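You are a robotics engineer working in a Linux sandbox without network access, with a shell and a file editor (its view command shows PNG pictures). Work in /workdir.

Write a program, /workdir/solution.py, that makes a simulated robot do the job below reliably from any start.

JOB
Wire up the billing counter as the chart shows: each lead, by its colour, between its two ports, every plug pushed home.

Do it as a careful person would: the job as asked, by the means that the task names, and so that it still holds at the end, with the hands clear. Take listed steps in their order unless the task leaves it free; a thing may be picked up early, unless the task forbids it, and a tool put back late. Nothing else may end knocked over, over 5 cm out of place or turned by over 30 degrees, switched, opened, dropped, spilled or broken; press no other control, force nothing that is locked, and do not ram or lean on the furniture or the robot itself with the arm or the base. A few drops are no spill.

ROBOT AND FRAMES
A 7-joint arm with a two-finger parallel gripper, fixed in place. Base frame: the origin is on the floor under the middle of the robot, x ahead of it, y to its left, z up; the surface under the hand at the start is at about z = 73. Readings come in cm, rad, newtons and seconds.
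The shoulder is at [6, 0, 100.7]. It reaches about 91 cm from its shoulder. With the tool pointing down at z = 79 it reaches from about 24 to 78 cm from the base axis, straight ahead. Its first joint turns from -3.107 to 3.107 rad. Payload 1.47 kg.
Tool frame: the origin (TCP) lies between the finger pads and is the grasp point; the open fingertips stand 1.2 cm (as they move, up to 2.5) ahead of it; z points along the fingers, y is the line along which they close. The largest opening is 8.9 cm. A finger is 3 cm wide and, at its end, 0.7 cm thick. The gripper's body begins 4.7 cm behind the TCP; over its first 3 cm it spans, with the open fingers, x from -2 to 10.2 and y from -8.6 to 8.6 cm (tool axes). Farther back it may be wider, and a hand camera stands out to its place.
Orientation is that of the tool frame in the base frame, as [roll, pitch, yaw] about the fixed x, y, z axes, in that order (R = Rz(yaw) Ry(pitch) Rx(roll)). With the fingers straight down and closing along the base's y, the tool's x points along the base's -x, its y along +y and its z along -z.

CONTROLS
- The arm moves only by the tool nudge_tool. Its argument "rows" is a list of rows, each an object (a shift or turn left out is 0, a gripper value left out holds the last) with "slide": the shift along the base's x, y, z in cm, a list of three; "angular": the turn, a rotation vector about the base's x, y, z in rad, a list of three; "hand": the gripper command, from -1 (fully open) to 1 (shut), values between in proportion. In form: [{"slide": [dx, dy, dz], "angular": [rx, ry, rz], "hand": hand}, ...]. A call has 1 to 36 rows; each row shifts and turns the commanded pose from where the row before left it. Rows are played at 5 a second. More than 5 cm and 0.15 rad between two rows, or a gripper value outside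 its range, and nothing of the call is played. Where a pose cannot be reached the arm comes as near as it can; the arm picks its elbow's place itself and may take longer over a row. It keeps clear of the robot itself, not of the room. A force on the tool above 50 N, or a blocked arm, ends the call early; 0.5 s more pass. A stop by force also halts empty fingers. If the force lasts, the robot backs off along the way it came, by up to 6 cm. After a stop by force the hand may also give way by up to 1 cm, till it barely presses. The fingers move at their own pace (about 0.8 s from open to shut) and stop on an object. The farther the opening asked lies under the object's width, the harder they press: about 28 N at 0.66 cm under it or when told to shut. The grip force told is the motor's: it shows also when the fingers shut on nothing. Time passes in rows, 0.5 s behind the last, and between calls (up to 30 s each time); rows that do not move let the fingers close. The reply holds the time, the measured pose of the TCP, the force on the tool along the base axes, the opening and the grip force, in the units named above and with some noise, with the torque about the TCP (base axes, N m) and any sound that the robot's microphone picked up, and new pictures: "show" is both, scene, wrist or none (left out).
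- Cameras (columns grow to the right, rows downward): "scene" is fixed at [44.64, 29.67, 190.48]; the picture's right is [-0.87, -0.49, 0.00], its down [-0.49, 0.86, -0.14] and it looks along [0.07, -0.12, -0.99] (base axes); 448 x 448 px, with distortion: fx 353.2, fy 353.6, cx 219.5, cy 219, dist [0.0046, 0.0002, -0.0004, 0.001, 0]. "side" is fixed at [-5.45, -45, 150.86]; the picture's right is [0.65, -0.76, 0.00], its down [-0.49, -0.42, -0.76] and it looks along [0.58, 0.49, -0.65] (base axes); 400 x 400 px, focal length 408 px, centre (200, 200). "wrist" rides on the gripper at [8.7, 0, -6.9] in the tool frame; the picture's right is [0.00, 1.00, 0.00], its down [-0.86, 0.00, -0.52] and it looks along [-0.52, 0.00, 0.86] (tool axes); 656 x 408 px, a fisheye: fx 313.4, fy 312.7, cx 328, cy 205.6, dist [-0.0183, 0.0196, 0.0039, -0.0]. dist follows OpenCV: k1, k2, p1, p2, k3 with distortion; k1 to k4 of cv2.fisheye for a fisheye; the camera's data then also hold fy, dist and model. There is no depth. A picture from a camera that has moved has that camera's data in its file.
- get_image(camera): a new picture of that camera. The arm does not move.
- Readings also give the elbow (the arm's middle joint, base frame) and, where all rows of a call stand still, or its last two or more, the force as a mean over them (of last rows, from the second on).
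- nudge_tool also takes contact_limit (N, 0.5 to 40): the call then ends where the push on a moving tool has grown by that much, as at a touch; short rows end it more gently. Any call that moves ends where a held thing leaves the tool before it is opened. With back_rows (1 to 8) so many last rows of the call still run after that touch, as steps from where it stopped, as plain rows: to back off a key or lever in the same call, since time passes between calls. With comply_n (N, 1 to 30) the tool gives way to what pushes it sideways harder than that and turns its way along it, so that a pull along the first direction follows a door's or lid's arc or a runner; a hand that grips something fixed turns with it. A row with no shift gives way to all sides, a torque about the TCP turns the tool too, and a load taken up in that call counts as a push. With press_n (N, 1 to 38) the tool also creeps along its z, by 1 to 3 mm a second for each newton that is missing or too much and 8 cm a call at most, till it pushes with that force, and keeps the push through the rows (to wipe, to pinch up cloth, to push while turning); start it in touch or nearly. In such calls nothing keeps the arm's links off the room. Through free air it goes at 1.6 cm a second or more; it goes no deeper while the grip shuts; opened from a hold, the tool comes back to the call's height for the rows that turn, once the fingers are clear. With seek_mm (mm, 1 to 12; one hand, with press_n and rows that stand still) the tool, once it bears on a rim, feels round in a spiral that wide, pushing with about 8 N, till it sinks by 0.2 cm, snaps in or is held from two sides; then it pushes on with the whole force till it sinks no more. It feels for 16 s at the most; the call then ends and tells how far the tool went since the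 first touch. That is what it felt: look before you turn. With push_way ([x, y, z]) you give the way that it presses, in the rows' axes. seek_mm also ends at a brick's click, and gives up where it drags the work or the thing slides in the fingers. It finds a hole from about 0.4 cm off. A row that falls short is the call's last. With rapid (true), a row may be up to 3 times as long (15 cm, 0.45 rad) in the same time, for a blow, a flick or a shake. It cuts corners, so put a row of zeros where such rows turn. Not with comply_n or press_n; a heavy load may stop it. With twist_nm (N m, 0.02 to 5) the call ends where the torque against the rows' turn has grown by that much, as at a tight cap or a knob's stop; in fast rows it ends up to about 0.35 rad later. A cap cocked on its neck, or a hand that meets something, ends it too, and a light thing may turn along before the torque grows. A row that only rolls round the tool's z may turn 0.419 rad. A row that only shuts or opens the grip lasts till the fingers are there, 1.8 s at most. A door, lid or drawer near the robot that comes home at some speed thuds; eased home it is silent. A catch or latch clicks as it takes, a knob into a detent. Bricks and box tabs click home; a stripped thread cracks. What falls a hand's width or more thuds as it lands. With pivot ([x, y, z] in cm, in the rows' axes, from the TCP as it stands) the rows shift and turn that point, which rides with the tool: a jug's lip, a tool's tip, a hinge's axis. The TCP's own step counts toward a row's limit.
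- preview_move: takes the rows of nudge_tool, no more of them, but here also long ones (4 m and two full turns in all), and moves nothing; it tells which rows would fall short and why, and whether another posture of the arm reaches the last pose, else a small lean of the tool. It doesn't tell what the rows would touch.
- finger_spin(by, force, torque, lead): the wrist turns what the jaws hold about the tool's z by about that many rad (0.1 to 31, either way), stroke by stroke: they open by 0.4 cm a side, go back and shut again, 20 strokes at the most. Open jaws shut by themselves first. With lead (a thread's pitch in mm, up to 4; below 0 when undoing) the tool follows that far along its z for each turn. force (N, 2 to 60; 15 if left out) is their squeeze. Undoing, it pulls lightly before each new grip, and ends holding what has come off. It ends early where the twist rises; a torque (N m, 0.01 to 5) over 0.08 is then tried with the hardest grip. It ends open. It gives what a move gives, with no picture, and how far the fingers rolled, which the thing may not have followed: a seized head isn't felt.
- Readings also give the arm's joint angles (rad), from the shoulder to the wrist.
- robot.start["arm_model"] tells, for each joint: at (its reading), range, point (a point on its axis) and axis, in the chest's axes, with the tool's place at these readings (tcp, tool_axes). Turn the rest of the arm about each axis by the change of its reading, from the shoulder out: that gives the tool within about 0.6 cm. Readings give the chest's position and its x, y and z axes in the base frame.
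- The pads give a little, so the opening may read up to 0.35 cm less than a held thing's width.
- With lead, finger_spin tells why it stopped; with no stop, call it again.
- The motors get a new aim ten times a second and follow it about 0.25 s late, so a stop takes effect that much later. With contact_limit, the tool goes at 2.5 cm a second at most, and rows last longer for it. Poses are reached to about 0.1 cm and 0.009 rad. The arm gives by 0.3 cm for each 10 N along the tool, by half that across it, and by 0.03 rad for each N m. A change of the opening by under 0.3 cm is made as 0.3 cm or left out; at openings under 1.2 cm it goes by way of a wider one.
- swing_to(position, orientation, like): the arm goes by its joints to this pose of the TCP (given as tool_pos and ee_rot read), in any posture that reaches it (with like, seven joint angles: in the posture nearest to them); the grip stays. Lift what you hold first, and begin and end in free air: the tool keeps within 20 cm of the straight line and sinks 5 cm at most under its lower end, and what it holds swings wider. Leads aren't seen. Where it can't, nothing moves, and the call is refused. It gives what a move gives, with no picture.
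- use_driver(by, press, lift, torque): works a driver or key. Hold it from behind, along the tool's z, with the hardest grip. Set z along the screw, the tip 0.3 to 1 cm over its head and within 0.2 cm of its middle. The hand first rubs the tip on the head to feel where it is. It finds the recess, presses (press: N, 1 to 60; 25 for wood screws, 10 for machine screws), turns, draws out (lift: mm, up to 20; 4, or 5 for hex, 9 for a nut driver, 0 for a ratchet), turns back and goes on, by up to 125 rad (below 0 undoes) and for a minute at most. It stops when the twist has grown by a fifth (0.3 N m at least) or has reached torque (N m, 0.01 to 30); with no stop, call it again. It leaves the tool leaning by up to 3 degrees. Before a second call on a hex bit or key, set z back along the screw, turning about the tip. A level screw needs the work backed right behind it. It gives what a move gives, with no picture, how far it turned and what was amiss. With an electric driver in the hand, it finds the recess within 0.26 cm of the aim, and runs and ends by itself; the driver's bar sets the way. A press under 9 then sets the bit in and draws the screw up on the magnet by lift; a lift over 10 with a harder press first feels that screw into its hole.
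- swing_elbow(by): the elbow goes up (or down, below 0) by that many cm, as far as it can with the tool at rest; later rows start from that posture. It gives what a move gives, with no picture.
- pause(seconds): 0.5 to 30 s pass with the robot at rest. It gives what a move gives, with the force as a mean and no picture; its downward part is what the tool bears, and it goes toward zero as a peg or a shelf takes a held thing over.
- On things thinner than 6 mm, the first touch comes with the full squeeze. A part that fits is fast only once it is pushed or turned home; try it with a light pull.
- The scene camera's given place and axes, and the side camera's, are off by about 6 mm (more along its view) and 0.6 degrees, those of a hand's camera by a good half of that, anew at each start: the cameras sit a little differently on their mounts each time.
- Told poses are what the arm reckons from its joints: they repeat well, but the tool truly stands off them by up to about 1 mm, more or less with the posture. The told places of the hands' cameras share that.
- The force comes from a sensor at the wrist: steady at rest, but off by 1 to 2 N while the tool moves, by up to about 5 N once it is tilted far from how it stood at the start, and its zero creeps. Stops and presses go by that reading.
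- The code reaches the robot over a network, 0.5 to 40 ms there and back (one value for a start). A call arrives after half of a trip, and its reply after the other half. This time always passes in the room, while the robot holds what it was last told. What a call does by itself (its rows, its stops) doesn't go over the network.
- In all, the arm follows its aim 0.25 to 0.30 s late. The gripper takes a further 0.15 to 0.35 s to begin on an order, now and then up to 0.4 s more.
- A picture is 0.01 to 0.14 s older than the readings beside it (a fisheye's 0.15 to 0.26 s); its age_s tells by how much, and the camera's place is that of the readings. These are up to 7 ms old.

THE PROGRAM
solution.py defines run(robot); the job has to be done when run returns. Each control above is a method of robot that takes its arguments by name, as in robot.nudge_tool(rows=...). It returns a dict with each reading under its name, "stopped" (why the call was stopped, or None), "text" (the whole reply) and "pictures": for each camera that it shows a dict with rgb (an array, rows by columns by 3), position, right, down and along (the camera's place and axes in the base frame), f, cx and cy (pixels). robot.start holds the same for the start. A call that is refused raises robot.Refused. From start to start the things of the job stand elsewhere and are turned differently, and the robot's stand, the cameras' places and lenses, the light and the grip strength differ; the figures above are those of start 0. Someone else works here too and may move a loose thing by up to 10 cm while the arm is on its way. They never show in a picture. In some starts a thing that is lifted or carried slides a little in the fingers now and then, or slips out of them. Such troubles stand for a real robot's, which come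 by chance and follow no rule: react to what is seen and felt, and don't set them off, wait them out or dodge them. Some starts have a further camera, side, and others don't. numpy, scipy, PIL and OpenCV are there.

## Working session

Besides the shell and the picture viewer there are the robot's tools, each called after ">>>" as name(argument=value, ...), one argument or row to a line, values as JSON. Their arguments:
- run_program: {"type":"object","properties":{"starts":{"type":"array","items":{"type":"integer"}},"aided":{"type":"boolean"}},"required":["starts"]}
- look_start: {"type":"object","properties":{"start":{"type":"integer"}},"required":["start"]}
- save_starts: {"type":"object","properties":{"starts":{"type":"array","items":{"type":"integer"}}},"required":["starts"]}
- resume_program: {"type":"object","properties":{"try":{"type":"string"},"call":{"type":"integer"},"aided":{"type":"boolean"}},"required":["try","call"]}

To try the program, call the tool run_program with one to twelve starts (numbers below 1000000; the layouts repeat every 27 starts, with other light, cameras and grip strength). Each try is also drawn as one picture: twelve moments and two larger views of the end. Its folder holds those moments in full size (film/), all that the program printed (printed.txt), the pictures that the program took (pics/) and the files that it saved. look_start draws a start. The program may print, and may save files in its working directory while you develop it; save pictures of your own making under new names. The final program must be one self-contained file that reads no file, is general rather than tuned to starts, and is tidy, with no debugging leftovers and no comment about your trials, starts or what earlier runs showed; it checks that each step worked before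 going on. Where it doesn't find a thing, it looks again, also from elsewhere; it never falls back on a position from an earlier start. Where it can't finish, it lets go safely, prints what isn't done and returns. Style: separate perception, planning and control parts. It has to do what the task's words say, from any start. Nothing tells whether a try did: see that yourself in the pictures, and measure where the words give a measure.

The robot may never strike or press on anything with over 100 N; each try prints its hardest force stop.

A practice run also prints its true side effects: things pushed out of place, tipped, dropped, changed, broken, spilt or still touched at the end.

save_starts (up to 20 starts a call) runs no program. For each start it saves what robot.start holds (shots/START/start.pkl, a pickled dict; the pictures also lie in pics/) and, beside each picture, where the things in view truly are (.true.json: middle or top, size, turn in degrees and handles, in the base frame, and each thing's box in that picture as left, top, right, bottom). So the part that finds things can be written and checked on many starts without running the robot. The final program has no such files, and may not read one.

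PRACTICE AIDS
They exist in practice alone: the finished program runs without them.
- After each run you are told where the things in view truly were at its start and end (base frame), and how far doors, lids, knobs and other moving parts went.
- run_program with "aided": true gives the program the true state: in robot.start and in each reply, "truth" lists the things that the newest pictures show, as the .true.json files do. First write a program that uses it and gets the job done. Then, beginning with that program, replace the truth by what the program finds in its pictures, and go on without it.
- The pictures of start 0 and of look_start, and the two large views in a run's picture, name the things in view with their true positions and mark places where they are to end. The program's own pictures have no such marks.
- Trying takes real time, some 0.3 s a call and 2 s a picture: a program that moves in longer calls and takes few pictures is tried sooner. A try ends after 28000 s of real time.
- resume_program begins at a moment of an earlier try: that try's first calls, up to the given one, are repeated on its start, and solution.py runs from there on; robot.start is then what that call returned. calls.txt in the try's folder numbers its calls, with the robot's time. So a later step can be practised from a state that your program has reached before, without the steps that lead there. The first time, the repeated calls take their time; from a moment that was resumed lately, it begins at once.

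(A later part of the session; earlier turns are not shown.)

```bash
cd /workdir; cat src/3_planning.py
```

```text
# =============================================================================
# Planning: postures, viewpoints, grasps and the order of the work
# =============================================================================

TRAVEL_HEIGHT = 16.0
TAUT_SPAN = 37.0


class Kinematics:
    """The arm's model, used to choose between its postures before it moves."""

    def __init__(self, start):
        model = start["arm_model"]
        chest = Pose(np.array(start["chest position"]), np.array(start["chest axes"]).T)
        self.zero, self.limits = np.array(model["at"]), np.array(model["range"])
        self.points = chest.place(model["point"])
        self.directions = np.array(model["axis"]) @ chest.axes.T
        self.tool = chest.then(Pose(np.array(model["tcp"]), np.array(model["tool_axes"]).T))
        self.shoulder = self.points[1]

    def forward(self, joints):
        """The tool's pose, and how each joint shifts it (in units of 30 cm) and turns it."""
        link, points, directions = Pose(np.zeros(3), np.eye(3)), [], []
        for point, direction, angle in zip(self.points, self.directions, joints - self.zero):
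            points.append(link.place(point))
            directions.append(link.axes @ direction)
            rotation = turn(direction * angle)
            link = link.then(Pose(point - rotation @ point, rotation))
        tool = link.then(self.tool)
        return tool, np.hstack([np.cross(directions, tool.position - points) / 30, directions]).T

    def solve(self, pose, joints):
        """Joint angles near the given ones that reach a pose, or None."""
        low, high = self.limits[:, 0] + 0.03, self.limits[:, 1] - 0.03
        low[3] = 0.7
        for _ in range(25):
            tool, jacobian = self.forward(joints)
            shift, rotation = tool.gap_to(pose)
            error = np.concatenate([shift / 30, rotation])
            if np.linalg.norm(error) < 3e-3:
                return joints
            free = np.ones(7, bool)
            for _ in range(2):
                usable = jacobian * free
                step = usable.T @ np.linalg.solve(usable @ usable.T + 1e-4 * np.eye(6), error)
                free &= ~(((joints <= low) & (step < 0)) | ((joints >= high) & (step > 0)))
            joints = np.clip(joints + step * min(1.0, 0.4 / np.abs(step).max()), low, high)
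        return None

    def bearing(self, pose):
        return heading_of(pose.position - self.shoulder)

    def twist(self, pose):
        """How far the hand is turned to the right of the arm's bearing.

        With no twist the last joint is just beyond either end of its range, so the arm has two
        postures: side 1 for twists above zero, and side -1 for those below.
        """
        return wrap(self.bearing(pose) - heading_of(pose.axes[:, 1]) + math.pi / 2)

    def wind(self, pose, side):
        """How far the last joint is from its end stop in a side's posture; below zero the elbow has to help."""
        return (side * self.twist(pose) + 1.5) % (2 * math.pi) - 1.5

    def can_wind(self, pose, side):
        """Whether the last joint gets to a pose with the help of the elbow, which the robot's body may hem in."""
        radius = np.linalg.norm((pose.position - self.shoulder)[:2])
        elbow = np.interp(radius, (52, 70), (0.58, 0.33)) if side * self.bearing(pose) > -0.5 else 0.22
        return -elbow < self.wind(pose, side) < 3.5

    def flips(self, pose, side):
        """Whether the elbow has to help while the upper arm leans back, which takes the first joint to its stop."""
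        radius = np.linalg.norm((pose.position - self.shoulder)[:2])
        return radius < 48 and self.wind(pose, side) < 0.12 and side * self.bearing(pose) > -0.1

    def posture(self, pose, side):
        """The plain, elbow-up joint angles for a pose, or None if it is out of reach."""
        last = side * max(self.wind(pose, side) - math.pi, -3.0)
        return self.solve(pose, np.array([self.bearing(pose), 0.3, 0.0, 1.9, 0.0, 0.8, last]))

    def reaches(self, pose):
        return self.posture(pose, 1 if self.twist(pose) > 0 else -1) is not None

    def upright_way(self, joints):
        """Postures with the upper arm upright, by which an elbow that has swung far round gets back with the hand high."""
        upright = np.array([joints[0], 0.0, joints[2], 1.8, 0.0, 1.35, joints[6]])
        return [upright, upright + joints[2] * np.array([1, 0, -1, 0, 0, 0, 0])]

    def for_side(self, pose, side):
        """The pose, turned just enough to suit a side."""
        lack = max(0.0, 0.15 - self.wind(pose, side))
        return Pose(pose.position, turn(-side * lack * UP) @ pose.axes)


def hub_pose(row, shoulder, lateral):
    """A pose high above the counter where the hand can turn freely."""
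    into, left, _ = row.to_row(shoulder)
    return row.tool_pose([max(-22.0, min(into + 34, -16.0)), np.clip(lateral, left - 45, left + 45), 24.0])


def survey_pose(row, lateral, number, side):
    """Viewpoints along the row; they differ in turn, which reveals how the camera is mounted."""
    height, tilt, heading, roll = ((15.5, 0.3, -0.12, 0.0), (17.5, 0.15, -0.4, 0.0),
                                   (10.0, 0.22, -0.1, 0.25), (15.5, 0.35, 0.25, -0.15))[number % 4]
    return row.tool_pose([-7.5, lateral, height], tilt, side * heading, side * roll)


def chart_pose(row, lateral):
    return row.tool_pose([-17.0, lateral, 45.0], 0.65)


def inspection_pose(row, lateral):
    return row.tool_pose([-5.5, lateral, TRAVEL_HEIGHT + 1.5], 0.4)


# --- leads and their order -------------------------------------------------------

@dataclass(eq=False)
class Socket:
    """A port that the chart gives a colour, with the plug as it is to sit in it.

    held is the pose in the tool frame of the plug that was last brought to it, and seen_out how far
    out that plug seemed to stand just after it had snapped in.
    """
    port: Port
    home: Plug
    lateral: float
    height: float
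    seated: bool = False
    checked: bool = False
    held: Pose = None
    seen_out: float = 0.0

    def plug_pose(self, out):
        """The pose of a plug that is lined up with the port and stands some way out of it."""
        return self.home.pose.shifted(-out * self.home.pose.axes[:, 0])


@dataclass(eq=False)
class Lead:
    """A lead with its two sockets, the left one first, and its loose plugs as they were last seen.

    loop holds points of the counter where its cord will lie once it is plugged in, and clearings counts the
    tries to take other plugs from there.  Since one of its plugs last went home, tries and grasps tell what
    was tried, and rolled where a plug was found on its side.
    """
    colour: str
    kind: Kind
    sockets: list
    loop: np.ndarray
    loose: list = field(default_factory=list)
    clearings: int = 0
    tries: int = 0
    grasps: list = field(default_factory=list)
    rolled: list = field(default_factory=list)

    @property
    def empty(self):
        return [socket for socket in self.sockets if not socket.seated]

    @property
    def anchors(self):
        """Where the cord leaves the plugs that are seated."""
        return [socket.plug_pose(BODY_LENGTH / 2 + BOOT_LENGTH).position for socket in self.sockets if socket.seated]

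    def would_cover(self, plug):
        """Whether the lead, once it is plugged in, will keep the fingers from a plug."""
        homes = [socket.home.pose.position for socket in self.empty]
        return room_beside(plug.pose, self.loop) < 2.0 or room_beside(plug.pose, homes) < 4.5

    def would_snare(self, other, plug):
        """Whether a plug of another lead, if its partner goes first, will be dragged against the loop of this one."""
        far = max((socket.home.pose for socket in other.empty), key=lambda home: abs(home.local(plug.pose.position)[1]))
        into, left, _ = far.local(plug.pose.position)
        dragged = far.then(Pose(np.array([into, np.clip(left, -TAUT_SPAN, TAUT_SPAN), 0]), level_axes(1.2 * np.sign(left))))
        return not other.anchors and abs(left) > TAUT_SPAN - 6 and room_beside(dragged, self.loop, back=-4.0) < 3.0

    def resting_heading(self, plug, point):
        """How a plug will point if it is put down at a point: away from the middle of its springy cord."""
        def from_middle(place):
            middle = plug.pose.place([-CORD_LENGTH / 2, 0, 0])[:2]
            for end in (self.anchors + [place]) * 5:
                middle = end[:2] + CORD_LENGTH / 2 * ahead(heading_of(middle - end[:2]))[:2]
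            return heading_of(place[:2] - middle)

        kink = wrap(plug.heading - from_middle(plug.pose.position))
        return from_middle(point) + np.clip(0.7 * kink, -0.5, 0.5)

    def stretch(self, start, end):
        """By how much fingers that may be in the loop of the finished lead would overstretch it on a way."""
        before, after = (sum(np.linalg.norm(point - anchor) for anchor in self.anchors) for point in (start, end))
        return max(0.0, after - max(before, CORD_LENGTH - 6)) if not self.empty and before < CORD_LENGTH + 3 else 0.0

    def remember(self, plugs):
        """Note newly seen plugs, and keep old ones only for those that were not seen."""
        def apart(old):
            return min((np.linalg.norm(old.pose.position - new.pose.position) for new in plugs), default=0.0)

        self.loose = (plugs + sorted(self.loose, key=apart, reverse=True))[:len(self.empty)]

    def others(self, plug):
        """The loose plugs without the one that lies there."""
        return sorted(self.loose, key=lambda each: np.linalg.norm(each.pose.position - plug.pose.position))[1:]

    def times_rolled(self, plug):
        return sum(plug not in self.others(old) for old in self.rolled)

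    def note_home(self, plug):
        """Note that the plug that lay there has gone into its socket."""
        self.loose, self.tries, self.grasps, self.rolled = self.others(plug), 0, [], []


@dataclass(frozen=True, eq=False)
class Move:
    """A loose plug with the socket that it is meant for, and any other lead whose loop it has to leave first."""
    lead: Lead
    plug: Plug
    socket: Socket
    yields_to: Lead = None


def loop_between(sockets, row):
    """Points of the counter on the arch that a cord makes between two sockets."""
    left, right = (socket.lateral for socket in sockets)
    part = (1 - np.cos(np.linspace(0, math.pi, 160))) / 2
    depth = math.sqrt(max((CORD_LENGTH / 2 - 2) ** 2 - (left - right) ** 2 / 4, 1.0))
    bulge = np.sin(math.pi * part).clip(0) ** np.interp(left - right, (8.0, 18.5, 31.0), (0.15, 0.68, 1.15))
    return row.to_base(np.column_stack([-4 - depth * bulge, left + (right - left) * part, 0 * part]))


def room_beside(pose, points, front=1.0, back=-2.0):
    """How far points of the counter are from a stretch of a pose's x axis: by default, a plug's place to grip."""
    ends = pose.place([[front, 0, 0], [back, 0, 0]])[:, :2]
    return segment_distance(np.reshape(points, (-1, 3))[:, :2], *ends)[0].min(initial=100.0)


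def match_chart(row, ports, chart):
    """The leads that the chart asks for, or an empty list if the ports don't match it."""
    ports = sorted(ports, key=lambda port: -row.to_row(port.centre)[1])
    tiers = {tuple(port for port in ports if abs(port.centre[2] - other.centre[2]) < 0.7) for other in ports}
    tiers = sorted(sorted(tiers, key=len)[-2:], key=lambda tier: -tier[0].centre[2])
    if [len(tier) for tier in tiers] != [len(tier) for tier in chart]:
        return []
    colours = {port: colour for pair in zip(tiers, chart) for port, colour in zip(*pair)}
    leads = []
    for colour in dict.fromkeys(colours.values()):
        ends = [port for port in ports if colours.get(port) == colour]
        kind = KINDS[np.prod([port.outlines for port in ends], 0).argmax()]
        homes = [Plug(colour, kind, Pose(port.centre - BODY_LENGTH / 2 * ahead(row.heading), row.axes)) for port in ends]
        sockets = [Socket(port, home, *row.to_row(port.centre)[1:]) for port, home in zip(ends, homes)]
        leads.append(Lead(colour, kind, sockets, loop_between(sockets, row)))
    return leads


def foreign_plugs(lead, leads):
    return [(other, plug) for other in leads if other is not lead and other.empty for plug in other.loose]


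def plugs_in_the_way(lead, leads):
    """The loose plugs of other leads on which the loop of a lead would come down, each with its lead."""
    return [(other, plug) for other, plug in foreign_plugs(lead, leads) if lead.would_cover(plug)]


def covering_risk(lead, leads):
    """Roughly how many loose plugs of other leads the loop of a lead will lie on, fence in or snare."""
    fence = np.float32(lead.loop[:, :2])
    return sum(max(lead.would_cover(plug), np.clip(2.5 - room_beside(plug.pose, lead.loop), 0, 1))
               + 0.4 * (cv2.pointPolygonTest(fence, plug.pose.place([-2, 0, 0])[:2].tolist(), False) > 0)
               + 2.0 * lead.would_snare(other, plug) for other, plug in foreign_plugs(lead, leads))


def overhangs(lead, leads):
    """How many empty sockets of other leads will have a plug of this one right above the hand that fills them."""
    return sum(abs(upper.lateral - lower.lateral) < 7.5 and upper.height > lower.height + 3
               for upper in lead.sockets for other in leads if other is not lead for lower in other.empty)


def next_lead(leads):
    """The lead to work on: one that is half done, else the one that will hinder least; hard ones wait their turn."""
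    return min((lead for lead in leads if lead.empty), default=None, key=lambda lead: (
        lead.tries // 3, len(lead.empty), covering_risk(lead, leads) + overhangs(lead, leads)))


def draping_cost(move, lateral, row):
    """The cost of taking a plug to a place along the row, if that drapes its cord over the lead's other plug."""
    here = row.to_row(move.plug.pose.position)[1]
    others = [row.to_row(each.pose.position)[1] for each in move.lead.others(move.plug)]
    return sum(np.clip(12 - 2 * np.sign(here - other) * (lateral - other), 0, 20) for other in others)


def pairing_cost(move, row):
    """The cost of taking a plug to a socket first, if that crosses the lead or the plug has been on its side."""
    here, to_left = row.to_row(move.plug.pose.position)[1], move.socket is move.lead.sockets[0]
    crossed = any((here > row.to_row(each.pose.position)[1]) != to_left for each in move.lead.others(move.plug))
    return 16 * crossed + draping_cost(move, move.socket.lateral, row) + 8 * move.lead.times_rolled(move.plug)


# --- grasps and carrying -------------------------------------------------------------

TILTS = (0.25, 0.34, 0.43, 0.52)
CORRIDOR = -8.0
STANDOFF = 2.7
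HOVER = 6.0
TIPPING_ROLL = 1.05


@dataclass(frozen=True, eq=False)
class Entry:
    """A level spot where the fingers come down, and how wide they are open then."""
    spot: Pose
    opening: float

    def crowding(self, clutter, margin):
        """How much of the clutter, in square cm as seen from above, lies between the fingers or within a margin."""
< truncated lines 317-385 >
...fted(-(back - (tilt - TILTS[0])) * level.axes[:, 0])
            grasp = grasp_at(spot, table_z, tilt, width, spare, True, narrow + back + 0.75 + 3 * abs(tilt - best_tilt))
            yield grasp
            yield replace(grasp, direct=False, cost=grasp.cost + 4.5)
        for back, tilt, flip in itertools.product((-1.8, -0.9, 0.0, 0.9, 2.0), (0.0, 0.25, 0.5), (0.0, math.pi)):
            spot = Pose(level.place([-back, 0, 0]), level_axes(plug.heading + flip))
            yield grasp_at(spot, table_z, tilt, width, spare, False, 6 + narrow + abs(back) + abs(tilt - 0.2) + flip)


def cord_grasps(cord, table_z, loops):
    """Grasps on a plug's cord, best near the plug and where it can be drawn back without meeting other loops."""
    for (index, spot), tilt in itertools.product(list(enumerate(cord))[3:28:2], (0.0, 0.2)):
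        fenced = room_beside(spot, loops, 0.0, -7.0) < 1.0
        yield grasp_at(spot, table_z, tilt, 2 * CORD_RADIUS, 1.2, False, 11 + 0.15 * index + tilt + 4 * fenced)


def tipping_grasp(grasp, width, number):
    """A grasp on the upper half of a plug that lies on its side; the way of its roll changes with the try's number."""
    return replace(grasp, tool=grasp.tool.shifted(UP * 0.6), width=width, direct=False, detour=None,
                   roll=TIPPING_ROLL * (-1) ** (number // 2))


def centred(held):
    """A plug's pose in the tool frame once the pads have squared it up between them."""
    forward = held.axes[:, 0] * [1, 0, 1]
    forward /= np.linalg.norm(forward)
    left = np.array([0.0, 1.0, 0.0])
    return Pose(held.position * [1, 0, 1], np.column_stack([forward, left, np.cross(forward, left)]))


class Planner:
    """Chooses grasps and ways that the arm can reach and that keep the hand off the devices."""

    def __init__(self, model, row, leads):
        self.model, self.row, self.leads = model, row, leads
        self.sockets = [socket for lead in leads for socket in lead.sockets]

    def seated_plugs(self):
        return [socket.home for socket in self.sockets if socket.seated]

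    def finished_loops(self):
        return [lead.loop for lead in self.leads if not lead.empty]

    def clearance(self, tool, gap, rise=0.0):
        """How far the hand stays from the devices and the seated plugs, also on a way up by rise."""
        hand = tool.place(hand_points(gap))
        room = -self.row.to_row(hand)[:, 0].max()
        for plug in self.seated_plugs():
            local = plug.pose.local(hand) + [BOOT_LENGTH / 2, 0, 0]
            local[:, 2] -= np.clip(local[:, 2], -rise, 0)
            half = np.array([BODY_LENGTH + BOOT_LENGTH, plug.kind.width, plug.kind.height]) / 2
            room = min(room, (np.abs(local) - half).max(1).min())
        return room

    def suits(self, tool, side):
        return self.model.can_wind(tool, side) and self.model.posture(tool, side) is not None

    def strain(self, tools):
        """By how much the last joint falls short of some poses on the side that suits them best, and that side."""
        winds = {side: [self.model.wind(tool, side) for tool in tools] for side in (1, -1)}
        return min((max(0.1 - min(each), max(each) - math.pi), side) for side, each in winds.items())

    @staticmethod
    def poses_for(grasp, move):
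        """The poses of the tool that a grasp has to allow."""
        pushing = move.socket.plug_pose(-0.3).then(move.plug.flat.pose.inverse()).then(grasp.tool)
        return [grasp.tool, grasp.entry_tool.shifted(UP * HOVER)] + [pushing] * grasp.direct

    def with_side(self, grasp, move):
        """The grasp with its side and the cost of the strain on it."""
        strain, side = self.strain(self.poses_for(grasp, move))
        cost = 2 * max(0.0, strain) + 8 * max(0.0, strain - 0.35) + 8 * (grasp.direct and self.model.flips(grasp.tool, side))
        return replace(grasp, side=side, cost=grasp.cost + cost)

    def allows(self, grasp, move):
        held = grasp.tool.inverse().then(move.plug.flat.pose)
        return (all(self.clearance(tool, grasp.opening, 15.0) > 0.35 for tool in (grasp.tool, grasp.entry_tool))
                and (not grasp.direct or self.can_push(move.socket, held, 0.25))
                and all(self.suits(tool, grasp.side) for tool in self.poses_for(grasp, move)))

    def grasp_options(self, move, cord, clutter):
        """The grasps on a lying plug and its cord, each with the cost of the clutter that it has to deal with."""
        table_z, failures = self.row.table_z, sum(old.direct for old in move.lead.grasps)
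        on_body = body_grasps(move.plug, table_z, TILTS[2 if failures % 2 else 0]) if move.plug.fit else []
        ways_in = list(detours(move.plug, cord, clutter))
        for grasp in itertools.chain(on_body, cord_grasps(cord, table_z, self.finished_loops())):
            crowded, nearby = grasp.entry.crowding(clutter, 0.35) > 0.15, grasp.entry.crowding(clutter, 0.9)
            if not (grasp.direct and crowded):
                yield replace(grasp, cost=grasp.cost + 18 * crowded + 4 * nearby)
            if grasp.direct and nearby > 0.15:
                yield from (replace(grasp, detour=entry, cost=grasp.cost + cost + 0.5 * nearby) for entry, cost in ways_in)

    def choose_grasp(self, move, cord, clutter):
        """The cheapest grasp for a move that is within reach and has not been tried in vain, or None."""
        grasps = []
        for grasp in self.grasp_options(move, cord, clutter):
            repeats = sum(old.direct == grasp.direct and np.linalg.norm(old.spot.position - grasp.spot.position) < 1.2
                          for old in move.lead.grasps)
            if not (grasp.direct and move.yields_to):
                grasps.append(self.with_side(replace(grasp, cost=grasp.cost + 6 * repeats), move))
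        return next((grasp for grasp in sorted(grasps, key=lambda grasp: grasp.cost) if self.allows(grasp, move)), None)

    def within_reach(self, pose):
        """The pose, drawn in towards the shoulder as far as the arm needs."""
        for _ in range(20):
            if self.model.reaches(pose):
                break
            pose = pose.shifted(-1.5 * ahead(self.model.bearing(pose)))
        return pose

    def way_over(self, start, goal, side):
        """Poses that take the empty hand over the cords to above a goal, turning it the way its side allows.

        A turn that needs the elbow's help comes last, when the arm is stretched and swings out without jamming.
        """
        ends = []
        for pose in (start, goal):
            into, left, height = self.row.to_row(pose.position)
            away = max(0.0, 3.0 - self.clearance(pose, FULL_GAP))
            ends.append(self.within_reach(Pose(self.row.to_base([into - away, left, max(height, TRAVEL_HEIGHT)]), pose.axes)))
        change = side * (self.model.wind(ends[0], side) - self.model.wind(ends[1], side))
        if abs(change) > 1.0:
            into, left, height = self.row.to_row(ends[1].position)
            place = self.row.to_base([min(into, -14.0), left, height])
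            ends[1:1] = [self.within_reach(Pose(place, axes)) for axes in (turn(UP * change / 2) @ start.axes, goal.axes)]
        return [self.model.for_side(pose, side) for pose in ends]

    def can_push(self, socket, held, margin=0.1):
        """Whether a plug that is held like this can be pushed all the way home."""
        tool = socket.plug_pose(0.0).then(held.inverse())
        return self.clearance(tool, socket.home.kind.width) > margin and self.model.reaches(tool)

    def pushing_hold(self, socket, held):
        """The hold by which to push a plug home, or None.  If its nose is tipped up, the port may level it a little."""
        tip = np.array([BODY_LENGTH / 2 + socket.home.kind.nose, 0, 0])
        holds = (held.then(Pose(tip - axes @ tip, axes)) for axes in (level_axes(0.0, -slant) for slant in (0, 0.08, 0.16)))
        return next((hold for hold in holds if self.can_push(socket, hold)), None)

    def carrying_way(self, start, socket):
        """Poses that take a plug up, along the row above the cords, and before a socket."""
        goal = socket.plug_pose(socket.home.kind.nose + STANDOFF)
        begin, end = self.row.to_row(start.position), self.row.to_row(goal.position)
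        low, high = sorted((begin[1], end[1]))
        height = 1.5 + max(each.height for each in self.sockets
                           if each is socket or (each.seated and low - 8 < each.lateral < high + 8))
        return [start.shifted(UP * 2.0),
                Pose(self.row.to_base([min(begin[0], CORRIDOR), begin[1], height]), start.axes),
                Pose(self.row.to_base([CORRIDOR, end[1], height]), goal.axes), goal]

    def shifting_way(self, grasp, tool):
        """Poses of the tool that take a plug to above another place: on its cord it is dragged, else it is carried."""
        if grasp.on_cord:
            return [grasp.tool.shifted(UP), tool.shifted(UP)]
        height = UP * (10.0 if np.linalg.norm(tool.position - grasp.tool.position) > 7.0 else 3.0)
        drawn = grasp.tool.shifted(UP * 2.0 - 1.5 * ahead(self.row.heading))
        return [drawn, drawn.shifted(height - UP * 2.0), tool.shifted(height), tool.shifted(UP * 3.0)]

    def hanging_way(self, lead, grasp):
        """Poses of the tool that take a plug, nose up, to above the lead's seated plug, and on until the cord is taut."""
        _, left, height = self.row.to_row(lead.anchors[0])
        poses = (self.row.tool_pose([-11.0, left, height + part * CORD_LENGTH], 0.75) for part in (0.5, 1.1))
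        return [grasp.tool.shifted(UP * 10.0)] + [self.within_reach(self.model.for_side(pose, grasp.side)) for pose in poses]

    def resting_plugs(self, move, grasp):
        """The ways in which a plug might come to lie, without passing the lead's other plug or tautening its cord."""
        plug, lead, laterals = move.plug, move.lead, [socket.lateral for socket in self.sockets]
        chord = plug.pose.position - grasp.spot.position
        veer, deepest = 1.4 if np.linalg.norm(chord) < 5.2 else 0.8, -28.0 if grasp.on_cord else -22.0
        for into, left in itertools.product(np.arange(deepest, -6.5), np.arange(min(laterals) - 8, max(laterals) + 6)):
            point = self.row.to_base([into, left, 0.0])
            back = (plug.pose.position - point) * [1, 1, 0]
            passes = any(other.pose.local(point)[1] * other.pose.local(plug.pose.position)[1] < -1.0
                         for other in lead.others(plug))
            taut = any(np.linalg.norm(point - anchor) > 0.75 * CORD_LENGTH for anchor in lead.anchors)
            if 2.5 < np.linalg.norm(back) < 20 and not passes and not taut:
                if not grasp.on_cord:
                    yield lying(plug.colour, plug.kind, point, lead.resting_heading(plug, point), self.row.table_z)
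                elif abs(wrap(heading_of(back) - heading_of(chord))) < veer:
                    yield lying(plug.colour, plug.kind, point, heading_of(back), self.row.table_z)

    def resting_cost(self, move, grasp, resting, obstacles):
        """The cost of laying a plug down near things and loops, with its cord on plugs, or by dragging other cords."""
        def cramp(points, needed=3.4, **stretch):
            return max(0.0, needed - room_beside(resting.pose, points, **stretch)) ** 2

        shift = (resting.pose.position - move.plug.pose.position) * [1, 1, 0]
        drags = room_beside(move.plug.pose, obstacles, -1.5, -4.0) < 0.6 and shift @ move.plug.pose.axes[:, 0] < 1.0
        cost = (0.25 * np.linalg.norm(shift) + 6 * cramp(obstacles, front=2.0) + 10 * drags
                + 2 * cramp([plug.pose.position for _, plug in foreign_plugs(move.lead, self.leads)], 3.0, back=-12.0)
                + 5 * sum(np.linalg.norm(old.spot.position - resting.pose.position) < 3 for old in move.lead.grasps)
                + 0.5 * draping_cost(move, self.row.to_row(resting.pose.position)[1], self.row))
        for lead in self.leads:
            weight = 6.0 if lead is move.yields_to else 3.0 if not lead.empty else 1.5 * bool(move.yields_to)
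            cost += weight * (lead is not move.lead) * cramp(lead.loop) + (lead is move.yields_to) * cramp(lead.loop, 5.0)
            cost += 3 * lead.stretch(grasp.spot.position, grasp.spot.position + shift)
        return cost

    def tipped(self, grasp, tool):
        """The tool's pose rolled about the plug that it holds, and raised so that the hand stays off the counter."""
        axis = tool.then(grasp.tool.inverse()).then(grasp.spot)
        tool = Pose(axis.position, axis.axes @ level_axes(0.0, 0.0, grasp.roll)).then(axis.inverse()).then(tool)
        lowest = tool.place(hand_points(grasp.opening))[:, 2].min()
        return tool.shifted(UP * max(0.5, self.row.table_z + 0.5 - lowest))

    def laying_pose(self, move, grasp, resting):
        """The tool's pose that puts a plug down as it is to rest, or None.

        A plug that is held by its body is turned on towards the row, as it springs back.
        """
        start = move.plug.pose.position
        heading = heading_of(start - grasp.spot.position) if grasp.on_cord else move.plug.heading
        extra = 0.0 if grasp.on_cord else np.clip(wrap(self.row.heading - resting.heading), -0.35, 0.35)
        held = Pose(start, level_axes(heading)).inverse().then(grasp.tool)
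        for part in (1.0, 0.5, 0.0):
            axes = level_axes(heading + part * wrap(resting.heading + extra - heading))
            tool = Pose(np.array([*resting.pose.position[:2], start[2]]), axes).then(held)
            tools = [tool, self.tipped(grasp, tool)] if grasp.roll else [tool]
            if all(self.clearance(each, grasp.opening, 15.0) > 1.0 and self.suits(each, grasp.side) for each in tools):
                return tool
        return None

    def free_spot(self, move, grasp, obstacles):
        """The tool's pose for putting a plug down where it lies clear and, if that can be, ready for its socket."""
        places = []
        for resting in self.resting_plugs(move, grasp):
            then = replace(move, plug=resting)
            regrasp = self.with_side(next(body_grasps(resting, self.row.table_z)), then)
            places.append((regrasp.cost + self.resting_cost(move, grasp, resting, obstacles), regrasp, then))
        places = [(cost + 12 * (not self.allows(regrasp, then)), then.plug)
                  for cost, regrasp, then in sorted(places, key=lambda place: place[0])[:120]]
        for _, resting in sorted(places, key=lambda place: place[0]):
            if tool := self.laying_pose(move, grasp, resting):
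                dbg("  aside to", self.row.to_row(resting.pose.position)[:2], round(wrap(resting.heading - self.row.heading), 2), "cost", round(_, 1), "turn", round(wrap(heading_of(tool.axes[:, 1]) - heading_of(grasp.tool.axes[:, 1])), 2))  # DBG
                return tool
        raise Trouble("there was no room to put a plug down")
```

```bash
cd /workdir; cat src/4_control.py; python3 dev/sm.py 035; python3 dev/sm.py 034
```

```text
# =============================================================================
# Control: moving, looking, gripping and pushing
# =============================================================================

MAX_ROWS = 36
SETTLING_ROWS = [{}] * 3


def hand_value(gap):
    return float(np.clip(1 - 2 * gap / FULL_GAP, -1, 1))


def tool_pose_of(reply):
    return Pose(np.array(reply["tool_pos"], float), Rotation.from_euler("xyz", reply["ee_rot"]).as_matrix())


def rows_for(start, path):
    steps = (before.gap_to(after) for before, after in zip([start] + path, path))
    return [{"slide": shift.tolist(), "angular": rotation.tolist()} for shift, rotation in steps]


class Arm:
    """The robot's controls together with its latest readings."""

    def __init__(self, robot):
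        self.robot, self.reply = robot, robot.start
        self.model = Kinematics(robot.start)
        self.mount, self.idle_force = np.zeros(6), np.zeros(3)

    @property
    def pose(self):
        return tool_pose_of(self.reply)

    @property
    def gap(self):
        return self.reply["finger_gap"]

    @property
    def force(self):
        return np.array(self.reply["force"], float)

    @property
    def pull(self):
        """The force on the hand, less what the sensor read at the latest viewpoint."""
        return self.force - self.idle_force

    @property
    def holding(self):
        return self.reply["grasp_force"] > 5 and self.gap > 0.12

    @property
    def joints(self):
        return np.array(self.reply["joint angles"], float)

    @property
    def side(self):
        return 1 if self.joints[6] < 0 else -1

    @property
    def swivelled(self):
        """Whether the elbow has swung far out to help the last joint."""
        return abs(self.joints[2]) > 0.9

    @property
    def snapped(self):
        return any(line.startswith("heard:") and "snap" in line for line in self.reply["text"].splitlines())

    def view(self):
        """The hand camera's picture that came with the latest reply."""
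        return View.of(self.reply["pictures"]["wrist"], self.pose, self.gap).mounted(self.mount)

    def call(self, control, **arguments):
        try:
            self.reply = control(**arguments)
        except self.robot.Refused as refusal:
            raise Trouble(f"the robot refused a move ({refusal})") from refusal

    def play(self, rows, **options):
        self.call(self.robot.nudge_tool, rows=rows, **options)
        dbg("   play", len(rows), options, self.state())  # DBG

    def state(self):  # DBG
        return f"t{self.reply['time_s']} p{self.pose.position} q{self.joints} F{self.force} g{self.gap} {(self.reply['stopped'] or '')[:70]} {self.reply['text'].split('chest axes')[1].split(chr(10))[1:] or ''}"  # DBG

    def go(self, *poses, step=4.5, gap=None, limit=None, look=False):
        """Move through poses.  False if something is in the way; Trouble if they are out of reach."""
        for way in (poses, poses[-1:]):
            rows = rows_for(self.pose, along(self.pose, way, step)) + SETTLING_ROWS * look
            if gap is not None:
                rows[0]["hand"] = hand_value(gap)
            for first in range(0, len(rows), MAX_ROWS):
                options = {"contact_limit": limit} if limit else {}
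                if look and first + MAX_ROWS >= len(rows):
                    options["show"] = "wrist"
                self.play(rows[first:first + MAX_ROWS], **options)
                if self.reply["stopped"]:
                    return False
            shift, rotation = self.pose.gap_to(poses[-1])
            if np.linalg.norm(shift) < 0.5 and np.linalg.norm(rotation) < 0.05:
                return True
            if np.linalg.norm(shift) > 3.0:
                break
        raise Trouble("a pose was out of the arm's reach")

    def look(self, *poses, gap=None, limit=None):
        """The hand camera's view, at rest, from the last of the poses."""
        if not self.go(*poses or [self.pose], gap=gap, limit=limit, look=True):
            raise Trouble("the hand met something on its way to a viewpoint")
        self.idle_force = self.force
        return self.view()

    def swing_to(self, pose, like):
        self.call(self.robot.swing_to, position=pose.position.tolist(), like=like.tolist(),
                  orientation=Rotation.from_matrix(pose.axes).as_euler("xyz").tolist())
        dbg("   swing", self.state())  # DBG
        if self.reply["stopped"]:
            raise Trouble("the arm was stopped while it swung round")

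    def swing(self, pose, side):
        """Go to a pose in free air by the joints, and end in the plain posture of a side."""
        pose = self.model.for_side(pose, side)
        like = self.model.posture(pose, side)
        if like is None:
            raise Trouble("a pose was out of the arm's reach")
        try:
            self.swing_to(pose, like)
        except Trouble:
            dbg("NOTE upright")  # DBG
            for joints in self.model.upright_way(self.joints):
                self.swing_to(self.model.forward(joints)[0], joints)
            self.swing_to(pose, like)

    def settle(self, pose):
        """Work off what is left between the tool and a pose nearby."""
        for _ in range(3):
            shift, rotation = self.pose.gap_to(pose)
            if np.abs(shift).max() < 0.06 and np.linalg.norm(rotation) < 0.012:
                return
            self.play([{"slide": (0.6 * shift).tolist(), "angular": (0.6 * rotation).tolist()}, {}])

    def set_gap(self, gap):
        self.play([{"hand": hand_value(gap)}])

    def press(self, way, force, axes, tip):
        """Push a held tip along a way, giving way sideways but keeping the tool's axes.  True if it snaps."""
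        rotation = self.pose.gap_to(Pose(self.pose.position, axes))[1]
        self.play([{"slide": (0.01 * way).tolist(), "angular": (rotation / 8).tolist()}] * 8, press_n=force,
                  push_way=way.tolist(), comply_n=2, pivot=(self.pose.axes @ tip).tolist())
        return self.snapped

    def seek(self, way, width):
        """Feel round for an opening with a light push.  True if the held tip has sunk into one."""
        self.play([{}] * 8, press_n=14, push_way=way.tolist(), seek_mm=width)
        return "it sank" in (self.reply["stopped"] or "")
39 S15/12 RE~ gr.19+ gr.21+ re.20+ re.25+ or.20+ or.25+ BL~ pu.20+ pu.24+ BL~ ye.22+ ye.20+ bl.24+ bl.18+ ch [-0.07 0.03 f0.87]
40 S16/12 gr.22+ gr.26+ re.19+ re.22+ or^.23+ or~ or.33+ BL~ pu.20+ pu~ pu~ pu~ BL~ ye.19+ ye.18+ bl.20+ bl~ bl.27+ pu~ pu~ pu~ pu~ pu..%!(between the fingers) pu---.26+ ch [-0.05 0.06 f0.83]
41 S15/12 gr.18+ gr.22+ RE~ or.24+ or.19+ re.25+ re~{pull [1. 3. 1.]}!(caught on something) re~ re.24+ BL~ pu.26+ pu.14+ ye.19+ ye.23+ bl.18+ bl.18+ ch [-0.06 0.05 f0.88]
42 S15/12 gr.17+ gr.26+ re!(to the plug) re^.21+ re.20+ or.22+ or.25+ BL~ pu.19+ pu.21+ BL~ ye%.26+ ye%19+ bl.19+ bl!(had been seen) bl~ bl{hooked [-0.  1. -1.]}{hooked [ 0.  2. -2.]}~!(down on something) bl~!(plug as planned) bl~{pull [ 3. -1. -2.]}!(caught on something) bl{hooked [ 1. -0. -0.]}<pop>~ bl.23+ ch--- bl---.32+ ch [-0.18 0.09 f0.85]
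43 S16/13 BL~ pu.19+ pu.20+ RE~ gr~ gr.19+ gr.25+ re.20+ re.23+ or.23+ or.18+ BL~ ye.21+ ye.20+ bl.19+ bl.19+ ch [-0.04 0.03 f0.88]
44 S15/12 YE~ RE~ gr~ gr.20+ gr.19+ re.17+ re.18+ or.26+ or.26+ bl.19+ bl.21+ pu.25+ pu.25+ ye.19+ ye~ ye.18+ ch [-0.06 0.03 f0.86]
45 S15/12 BL~ pu.23+ pu.20+ bl.26+ bl.21+ ye.17+ ye~ ye.19+ RE~ gr.21+ gr.21+ RE~ or.18+ or.26+ re^.21+ re~ re.19+ ch [-0.03 0.09 f0.88]
46 S16/12 bl.21+ bl~ bl.14+ pu~ pu~<thud>!(of the fingers) pu~ ye.21+ ye.s26+ RE~ gr~ gr~ gr~ GR~ GR~ or.25+ or.22+ re.18+ re^.%s27+ pu~ pu~ pu.19+ pu~ pu.24+ gr.21+ gr~ gr.s19+ ch [-0.39 0.14 f0.88]
47 S15/12 bl.20+ bl.22+ pu.22+ pu!(of the fingers) pu<thud>{hooked [ 0. -0. -0.]}.27+ ye.21+ ye~ ye.19+ RE~ gr.17+ gr.18+ or.19+ or.22+ re.20+ re~ re.25+ ch [-0.05 0.03 f0.85]
48 S15/12 pu.27+ pu.26+ RE~ gr.19+ gr.18+ or.22+ or.27+ re.25+ re~ re~ re~ BL~ ye.20+ ye.22+ bl^.24+ bl.25+ re~ re~ re~ re.19+ ch [-0.19 0.05 f0.88]
49 S16/12 gr.20+ gr.26+ re.24+ re.22+ or.20+ or.18+ BL~ pu.18+ pu~ pu~ pu.26+ ye.22+ ye.21+ bl.19+ bl.19+ ch [-0.04 0.07 f0.88]
50 S15/11S31/12 pu.25+ pu.19+ bl.25+ bl.19+ ye.17+ ye~ ye.19+ re.21+ re.19+ gr<thud>!(of the fingers) gr~ gr~ GR~ or.21+ or.19+ gr.24+ gr.16+ ch [-0.08 0.05 f0.86]
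27 S15/11S30/12 gr.26+ gr.24+ ye.21+ ye.27+ bl.11+ bl.28+ pu.18+ pu.17+ OR~ re.22+ re.24+ or.21+ or.19+ ch [-0.06 0.04 f0.84]
28 S14/12 pu.25+ pu.21+ RE~ gr.26+ gr.23+ or.11+ or.19+ re.19+ re^.20+ YE~ YE!(can be reached) YE!(can't be reached) bl.20+ bl.20+ ye.19+ ye~!(plug as planned) ye~ ye~ ye.21+ ch [-0.10 0.03 f0.90]
29 S15/12 gr.27+ gr.17+ OR~ re.22+ re.19+ or.21+ or.2+ BL~ pu.20+ pu.26+ ye.21+ ye.22+ bl.21+ bl.13+ ch [-0.07 0.06 f0.85]
30 S16/12 ye.21+ ye.s17+ PU~ bl.20+ bl.19+ pu..s2s2+ pu.19+ RE~ gr!(down on something) gr~!(the arm's reach) gr~ OR~ re.26+ re..s1s1+ GR~ or..s19+ or~ or..28+ gr.s2s2+ gr..18+ ch [-0.10 0.08 f0.82]
31 S16/12 pu.19+ pu.26+ ye.19+ ye.19+ bl.19+ bl.19+ RE~ gr.18+ gr.25+ or.18+ or.24+ re.18+ re.20+ ch [-0.05 0.03 f0.88]
32 S16/12 BL~ pu.25+ pu.27+ RE~ gr.21+ gr.16+ OR~ re.20+ re.18+ or^.19+ or~ or.35+ YE~ bl.18+ bl.14+ ye.19+ ye~ ye.25+ ch [-0.05 0.06 f0.88]
33 S16/12 gr.21+ gr.20+ or.25+ or.15+ re.20+ re.18+ BL~ ye.20+ ye~ ye.21+ PU~ bl.19+ bl.26+ pu.20+ pu.25+ ch [-0.09 0.05 f0.88]
34 S15/12 bl.22+ bl.25+ pu%!(between the fingers) pu---~ pu^.21+ pu.20+ ye.19+ ye~ ye.19+ RE~ gr.18+ gr.26+ re.19+ re.21+ or.20+ or.25+ ch [-0.05 0.04 f0.82]
35 S15/12 gr.26+ gr.18+ re.20+ re~ re^%s2s2+ or.26+ or.31+ BL~ pu.20+ pu.26+ bl.19+ bl.22+ ye.24+ ye~ ye%20+ ch [-0.05 0.02 f0.85]
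36 S15/12 YE~ bl.22+ bl.20+ pu.20+ pu{pull [ 1. -3. -2.]}!(caught on something) pu~ pu~ ye.20+ PU~ ye~!(down on something) ye~!(down on something) ye~{pull [2. 2. 0.]}!(caught on something) RE~ gr.26+ gr.22+ or.18+ or.20+ re.21+ re.18+ ye~{pull [3. 2. 0.]}!(caught on something) pu.33+ ye~{pull [3. 2. 0.]}!(caught on something) ye~{pull [1. 3. 0.]}!(caught on something) ye~ ye.18+ ch [-0.12 0.26 f0.86]
37 S14/12 gr.20+ gr.24+ or.28+ or.19+ re.25+ re^.20+ BL~ pu.20+ pu.28+ YE~ bl.21+ bl.19+ ye.21+ ye~ ye.19+ ch [-0.27 0.04 f0.83]
38 S16/12 BL~ pu.19+ pu.22+ bl.18+ bl~ bl~ bl.!(the arm's reach) RE~ gr.22+ gr.24+ re.18+ re~{pull [3. 2. 1.]}!(caught on something) re~{pull [ 0. -0. -4.]}!(caught on something) re~ or~ RE~ or.26+ or.21+ BL~ ye.20+ ye.18+ bl---.26+ re!(plug as planned) re^..s.!(into its port) re---~{pull [4. 3. 0.]}!(caught on something) re.17+ ch [-0.14 0.13 f0.88]
```

```bash
cd /workdir; cat src/1_geometry.py; sed -n 315,388p src/3_planning.py
```

```text
"""Wire up the billing counter as its chart shows.

Lengths are in cm, angles in rad and forces in N.  The file has five parts:
geometry, perception, planning, control and the job itself.
"""
import itertools
import math
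from dataclasses import dataclass, field, replace
from functools import partial

import cv2
import numpy as np
from scipy import ndimage
from scipy.optimize import least_squares
from scipy.spatial.transform import Rotation

# =============================================================================
# Geometry: frames, cameras and the shapes of the hand and the plugs
# =============================================================================

UP = np.array([0.0, 0.0, 1.0])
NOMINAL_TABLE_Z = 73.0
FULL_GAP = 8.9
FINGER_HALF_WIDTH = 1.5
BODY_LENGTH = 3.0
BOOT_LENGTH = 1.0
CORD_RADIUS = 0.2
CORD_LENGTH = 45.0


class Trouble(Exception):
    """A step did not work; the message says which."""


@dataclass(frozen=True)
class Kind:
    """A type of connector: its plug's body and nose, and its port's opening."""
    name: str
    width: float
    height: float
    nose: float
    opening: tuple
    round: bool = False


KINDS = (
    Kind("video", 2.2, 1.3, 0.9, (1.50, 0.55)),
    Kind("USB", 1.8, 1.2, 0.9, (1.30, 0.55)),
    Kind("modular", 1.7, 1.5, 1.3, (1.27, 0.87)),
    Kind("DC", 1.4, 1.4, 1.0, (0.65, 0.65), round=True),
)


def wrap(angle):
    return (angle + math.pi) % (2 * math.pi) - math.pi


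def turn(rotation_vector):
    return cv2.Rodrigues(np.asarray(rotation_vector, float))[0]


def ahead(heading):
    return np.array([math.cos(heading), math.sin(heading), 0.0])


def leftward(heading):
    return ahead(heading + math.pi / 2)


def heading_of(vector):
    return math.atan2(vector[1], vector[0])


def level_axes(heading, pitch=0.0, roll=0.0):
    """Axes (forward, left, up) of a thing; a positive pitch lifts its front."""
    return turn(UP * heading) @ turn([0, -pitch, 0]) @ turn([roll, 0, 0])


@dataclass(frozen=True, eq=False)
class Pose:
    """A position with axes (as columns)."""
    position: np.ndarray
    axes: np.ndarray

    def place(self, points):
        return np.asarray(points, float) @ self.axes.T + self.position

    def local(self, points):
        return (np.asarray(points, float) - self.position) @ self.axes

    def then(self, other):
        return Pose(self.place(other.position), self.axes @ other.axes)

    def inverse(self):
        return Pose(self.local([0, 0, 0]), self.axes.T)

    def shifted(self, by):
        return Pose(self.position + by, self.axes)

    def gap_to(self, other):
        """The shift and the turn, about the base's axes, that lead to another pose."""
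        return other.position - self.position, Rotation.from_matrix(other.axes @ self.axes.T).as_rotvec()


def along(start, poses, step, step_turn=0.13):
    """Evenly spaced poses on straight lines from start through the given ones."""
    path = []
    for pose in poses:
        shift, rotation = start.gap_to(pose)
        count = max(1, math.ceil(np.linalg.norm(shift) / step), math.ceil(np.linalg.norm(rotation) / step_turn))
        path += [Pose(start.position + shift * part, turn(rotation * part) @ start.axes)
                 for part in np.arange(1, count + 1) / count]
        start = pose
    return path


def tool_axes(heading, tilt, roll=0.0):
    """The tool's axes with the fingers down, tilted forward, the camera behind."""
    return level_axes(heading, 0.0, roll) @ turn([0, -tilt, 0]) @ np.diag([-1.0, 1.0, -1.0])


def fingertip_depth(gap):
    """How far the fingertips stand ahead of the TCP; the fingers ride on links."""
    return math.sqrt(5.5 ** 2 - (gap / 2 - 0.9) ** 2) - 2.99


def finger_boxes(gap):
    """Boxes (low corner, high corner) in the tool frame that hold both fingers."""
    tip, half = fingertip_depth(gap), gap / 2
    boxes = []
    for width, near, far, top, foot in ((1.5, 0.0, 0.6, 1.8, 0.0), (1.5, 0.0, 1.25, 4.0, 1.8),
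                                        (1.8, 0.3, 1.9, 5.4, 4.1), (1.5, 0.3, 3.4, 7.5, 5.4)):
        boxes.append(([-width, half + near, tip - top], [width, half + far, tip - foot]))
        boxes.append(([-width, -half - far, tip - top], [width, -half - near, tip - foot]))
    return np.array(boxes)


def box_points(low, high, spacing):
    """A grid of points that fills a box, its faces included."""
    axes = [np.linspace(a, b, int((b - a) / spacing) + 2) for a, b in zip(low, high)]
    return np.stack(np.meshgrid(*axes), -1).reshape(-1, 3)


def hand_points(gap):
    """Points in the tool frame that outline the fingers, the gripper's body, its camera and the wrist."""
    boxes = [*finger_boxes(gap), ([-2.0, -6.4, -7.7], [2.0, 6.4, -4.7]), ([2.0, -2.5, -8.5], [10.2, 2.5, -4.7])]
    rings = [radius * ahead(angle) - UP * back for angle in np.arange(16) * math.pi / 8
             for radius, back in ((3.75, 7.7), (3.75, 11.0), (4.5, 14.0), (4.5, 20.0))]
    return np.vstack([box_points(low, high, 1.0) for low, high in boxes] + rings)


@dataclass(frozen=True)
class Row:
    """The plane of the devices' fronts.  Its coordinates are (into it, left, height)."""
    heading: float
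    distance: float
    table_z: float = NOMINAL_TABLE_Z

    @property
    def axes(self):
        return level_axes(self.heading)

    def to_base(self, point):
        return (np.asarray(point, float) + [self.distance, 0, self.table_z]) @ self.axes.T

    def to_row(self, point):
        return np.asarray(point, float) @ self.axes - [self.distance, 0, self.table_z]

    def tool_pose(self, point, tilt=0.0, heading=0.0, roll=0.0):
        return Pose(self.to_base(point), tool_axes(self.heading + heading, tilt, roll))


@dataclass(frozen=True)
class View:
    """A picture with its camera and, for the hand's camera, the state of the hand."""
    rgb: np.ndarray
    position: np.ndarray
    axes: np.ndarray
    focal: np.ndarray
    centre: np.ndarray
    distortion: np.ndarray
    fisheye: bool
    tool: Pose = None
    gap: float = None

    @classmethod
    def of(cls, picture, tool=None, gap=None):
        axes = np.column_stack([picture["right"], picture["down"], picture["along"]])
        return cls(picture["rgb"], np.array(picture["position"], float),
                   Rotation.from_matrix(axes).as_matrix(),
                   np.array([picture["f"], picture.get("fy", picture["f"])]),
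                   np.array([picture["cx"], picture["cy"]]),
                   np.array(picture.get("dist", np.zeros(5)), float),
                   picture.get("model") == "fisheye", tool, gap)

    def mounted(self, error):
        """The view with its camera shifted and turned by error, in its own axes."""
        return replace(self, position=self.position + self.axes @ error[:3],
                       axes=self.axes @ turn(error[3:]))

    def _stretch(self, square):
        k = self.distortion
        if self.fisheye:
            return 1 + square * (k[0] + square * (k[1] + square * (k[2] + square * k[3])))
        return 1 + square * (k[0] + square * k[1])

    def project(self, points):
        local = (np.asarray(points, float) - self.position) @ self.axes
        side = np.hypot(local[..., 0], local[..., 1]) + 1e-9
        angle = np.minimum(np.arctan2(side, local[..., 2]), 1.5)
        radius = angle if self.fisheye else np.tan(angle)
        scale = radius * self._stretch(radius ** 2) / side
        return local[..., :2] * scale[..., None] * self.focal + self.centre

    def rays(self, pixels):
        flat = (np.asarray(pixels, float) - self.centre) / self.focal
        seen = np.linalg.norm(flat, axis=-1) + 1e-9
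        radius = seen
        for _ in range(6):
            radius = seen / self._stretch(radius ** 2)
        angle = radius if self.fisheye else np.arctan(radius)
        across = flat * (np.sin(angle) / seen)[..., None]
        return np.concatenate([across, np.cos(angle)[..., None]], -1) @ self.axes.T

    def sample(self, image, points):
        """The values of a picture-sized image where a 2-D array of points is seen."""
        pixels = self.project(points).astype(np.float32)
        return cv2.remap(image, pixels[..., 0], pixels[..., 1], cv2.INTER_LINEAR)


def plane_grid(origin, right, down, size, step):
    """Points of a plane, as rows by columns, from its top left corner."""
    columns, rows = (np.arange(round(length / step) + 1) * step for length in size)
    return origin + rows[:, None, None] * down + columns[None, :, None] * right
    def crowding(self, clutter, margin):
        """How much of the clutter, in square cm as seen from above, lies between the fingers or within a margin."""
        reach = FINGER_HALF_WIDTH + 0.15
        return area_within(clutter, self.spot, -reach, reach, self.opening / 2 + margin)


@dataclass(frozen=True, eq=False)
class Grasp:
    """Where and how wide to grip.  Only a direct grasp is fit to push the plug into its port.

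    With a detour, the fingers come down elsewhere, open, and slide to the plug, pushing cords out of their way.
    With a roll, the plug is tipped over by that angle as it is put down.
    """
    spot: Pose
    tool: Pose
    opening: float
    width: float
    direct: bool
    cost: float
    side: int = 0
    detour: Entry = None
    roll: float = 0.0

    @property
    def on_cord(self):
        return self.width < 1.0

    @property
    def entry(self):
        return self.detour or Entry(self.spot, self.opening)

    @property
    def entry_tool(self):
        return self.tool.shifted((self.entry.spot.position - self.spot.position) * [1, 1, 0])

    def shifted(self, by):
        return replace(self, spot=self.spot.shifted(by), tool=self.tool.shifted(by))


def area_within(clutter, spot, back, front, half_width):
    """How much of the clutter, in square cm as seen from above, lies in a rectangle along a level spot's x."""
    local = spot.local(clutter)
    inside = (local[:, 0] > back) & (local[:, 0] < front) & (np.abs(local[:, 1]) < half_width)
    return len(np.unique(clutter[inside, :2].round(2), axis=0)) * CLUTTER_STEP ** 2


def detours(plug, cord, clutter):
    """Free entries before and behind a plug from which the fingers won't trap a cord against it, with their costs."""
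    level = plug.flat.pose
    places = [(level.place([forward, 0, 0]), opening) for forward, opening in
              ((1.2, plug.kind.width + 0.9), (2.2, plug.kind.width + 0.9), (3.2, 2.2), (3.5 + plug.kind.nose, 0.0))]
    for place, opening in places + [(spot.position, 1.2) for spot in cord[2:8:2]]:
        entry, (forward, across, _) = Entry(Pose(place, level.axes), opening), level.local(place)
        lane = (1.0, forward + FINGER_HALF_WIDTH) if forward > 0 else (forward, 2.5)
        if abs(across) < 0.8 and max(entry.crowding(clutter, 0.35), area_within(clutter, level, *lane, 0.5)) < 0.15:
            yield entry, 1.5 + 0.3 * abs(forward) + 2 * entry.crowding(clutter, 0.9)


def grasp_at(spot, table_z, tilt, width, spare, direct, cost):
    """A grasp with the middle of the fingertips over a level spot, along its x, and just clear of the counter."""
    axes = tool_axes(heading_of(spot.axes[:, 0]), tilt)
    tip = np.array([*spot.position[:2], table_z + min(0.15, width / 6) + FINGER_HALF_WIDTH * math.sin(tilt)])
    return Grasp(spot, Pose(tip - axes[:, 2] * fingertip_depth(width), axes), width + spare, width, direct, cost)


def body_grasps(plug, table_z, best_tilt=TILTS[0]):
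    """Grasps on a lying plug's body, from behind or from the front."""
    level, width = Pose(plug.pose.position, level_axes(plug.heading)), plug.kind.width
    for spare, narrow in ((1.6, 0.0), (0.9, 0.6)):
        for back, tilt in itertools.product((0.6, 1.0, 1.4), TILTS):
            spot = level.shifted(-(back - (tilt - TILTS[0])) * level.axes[:, 0])
            grasp = grasp_at(spot, table_z, tilt, width, spare, True, narrow + back + 0.75 + 3 * abs(tilt - best_tilt))
            yield grasp
            yield replace(grasp, direct=False, cost=grasp.cost + 4.5)
```

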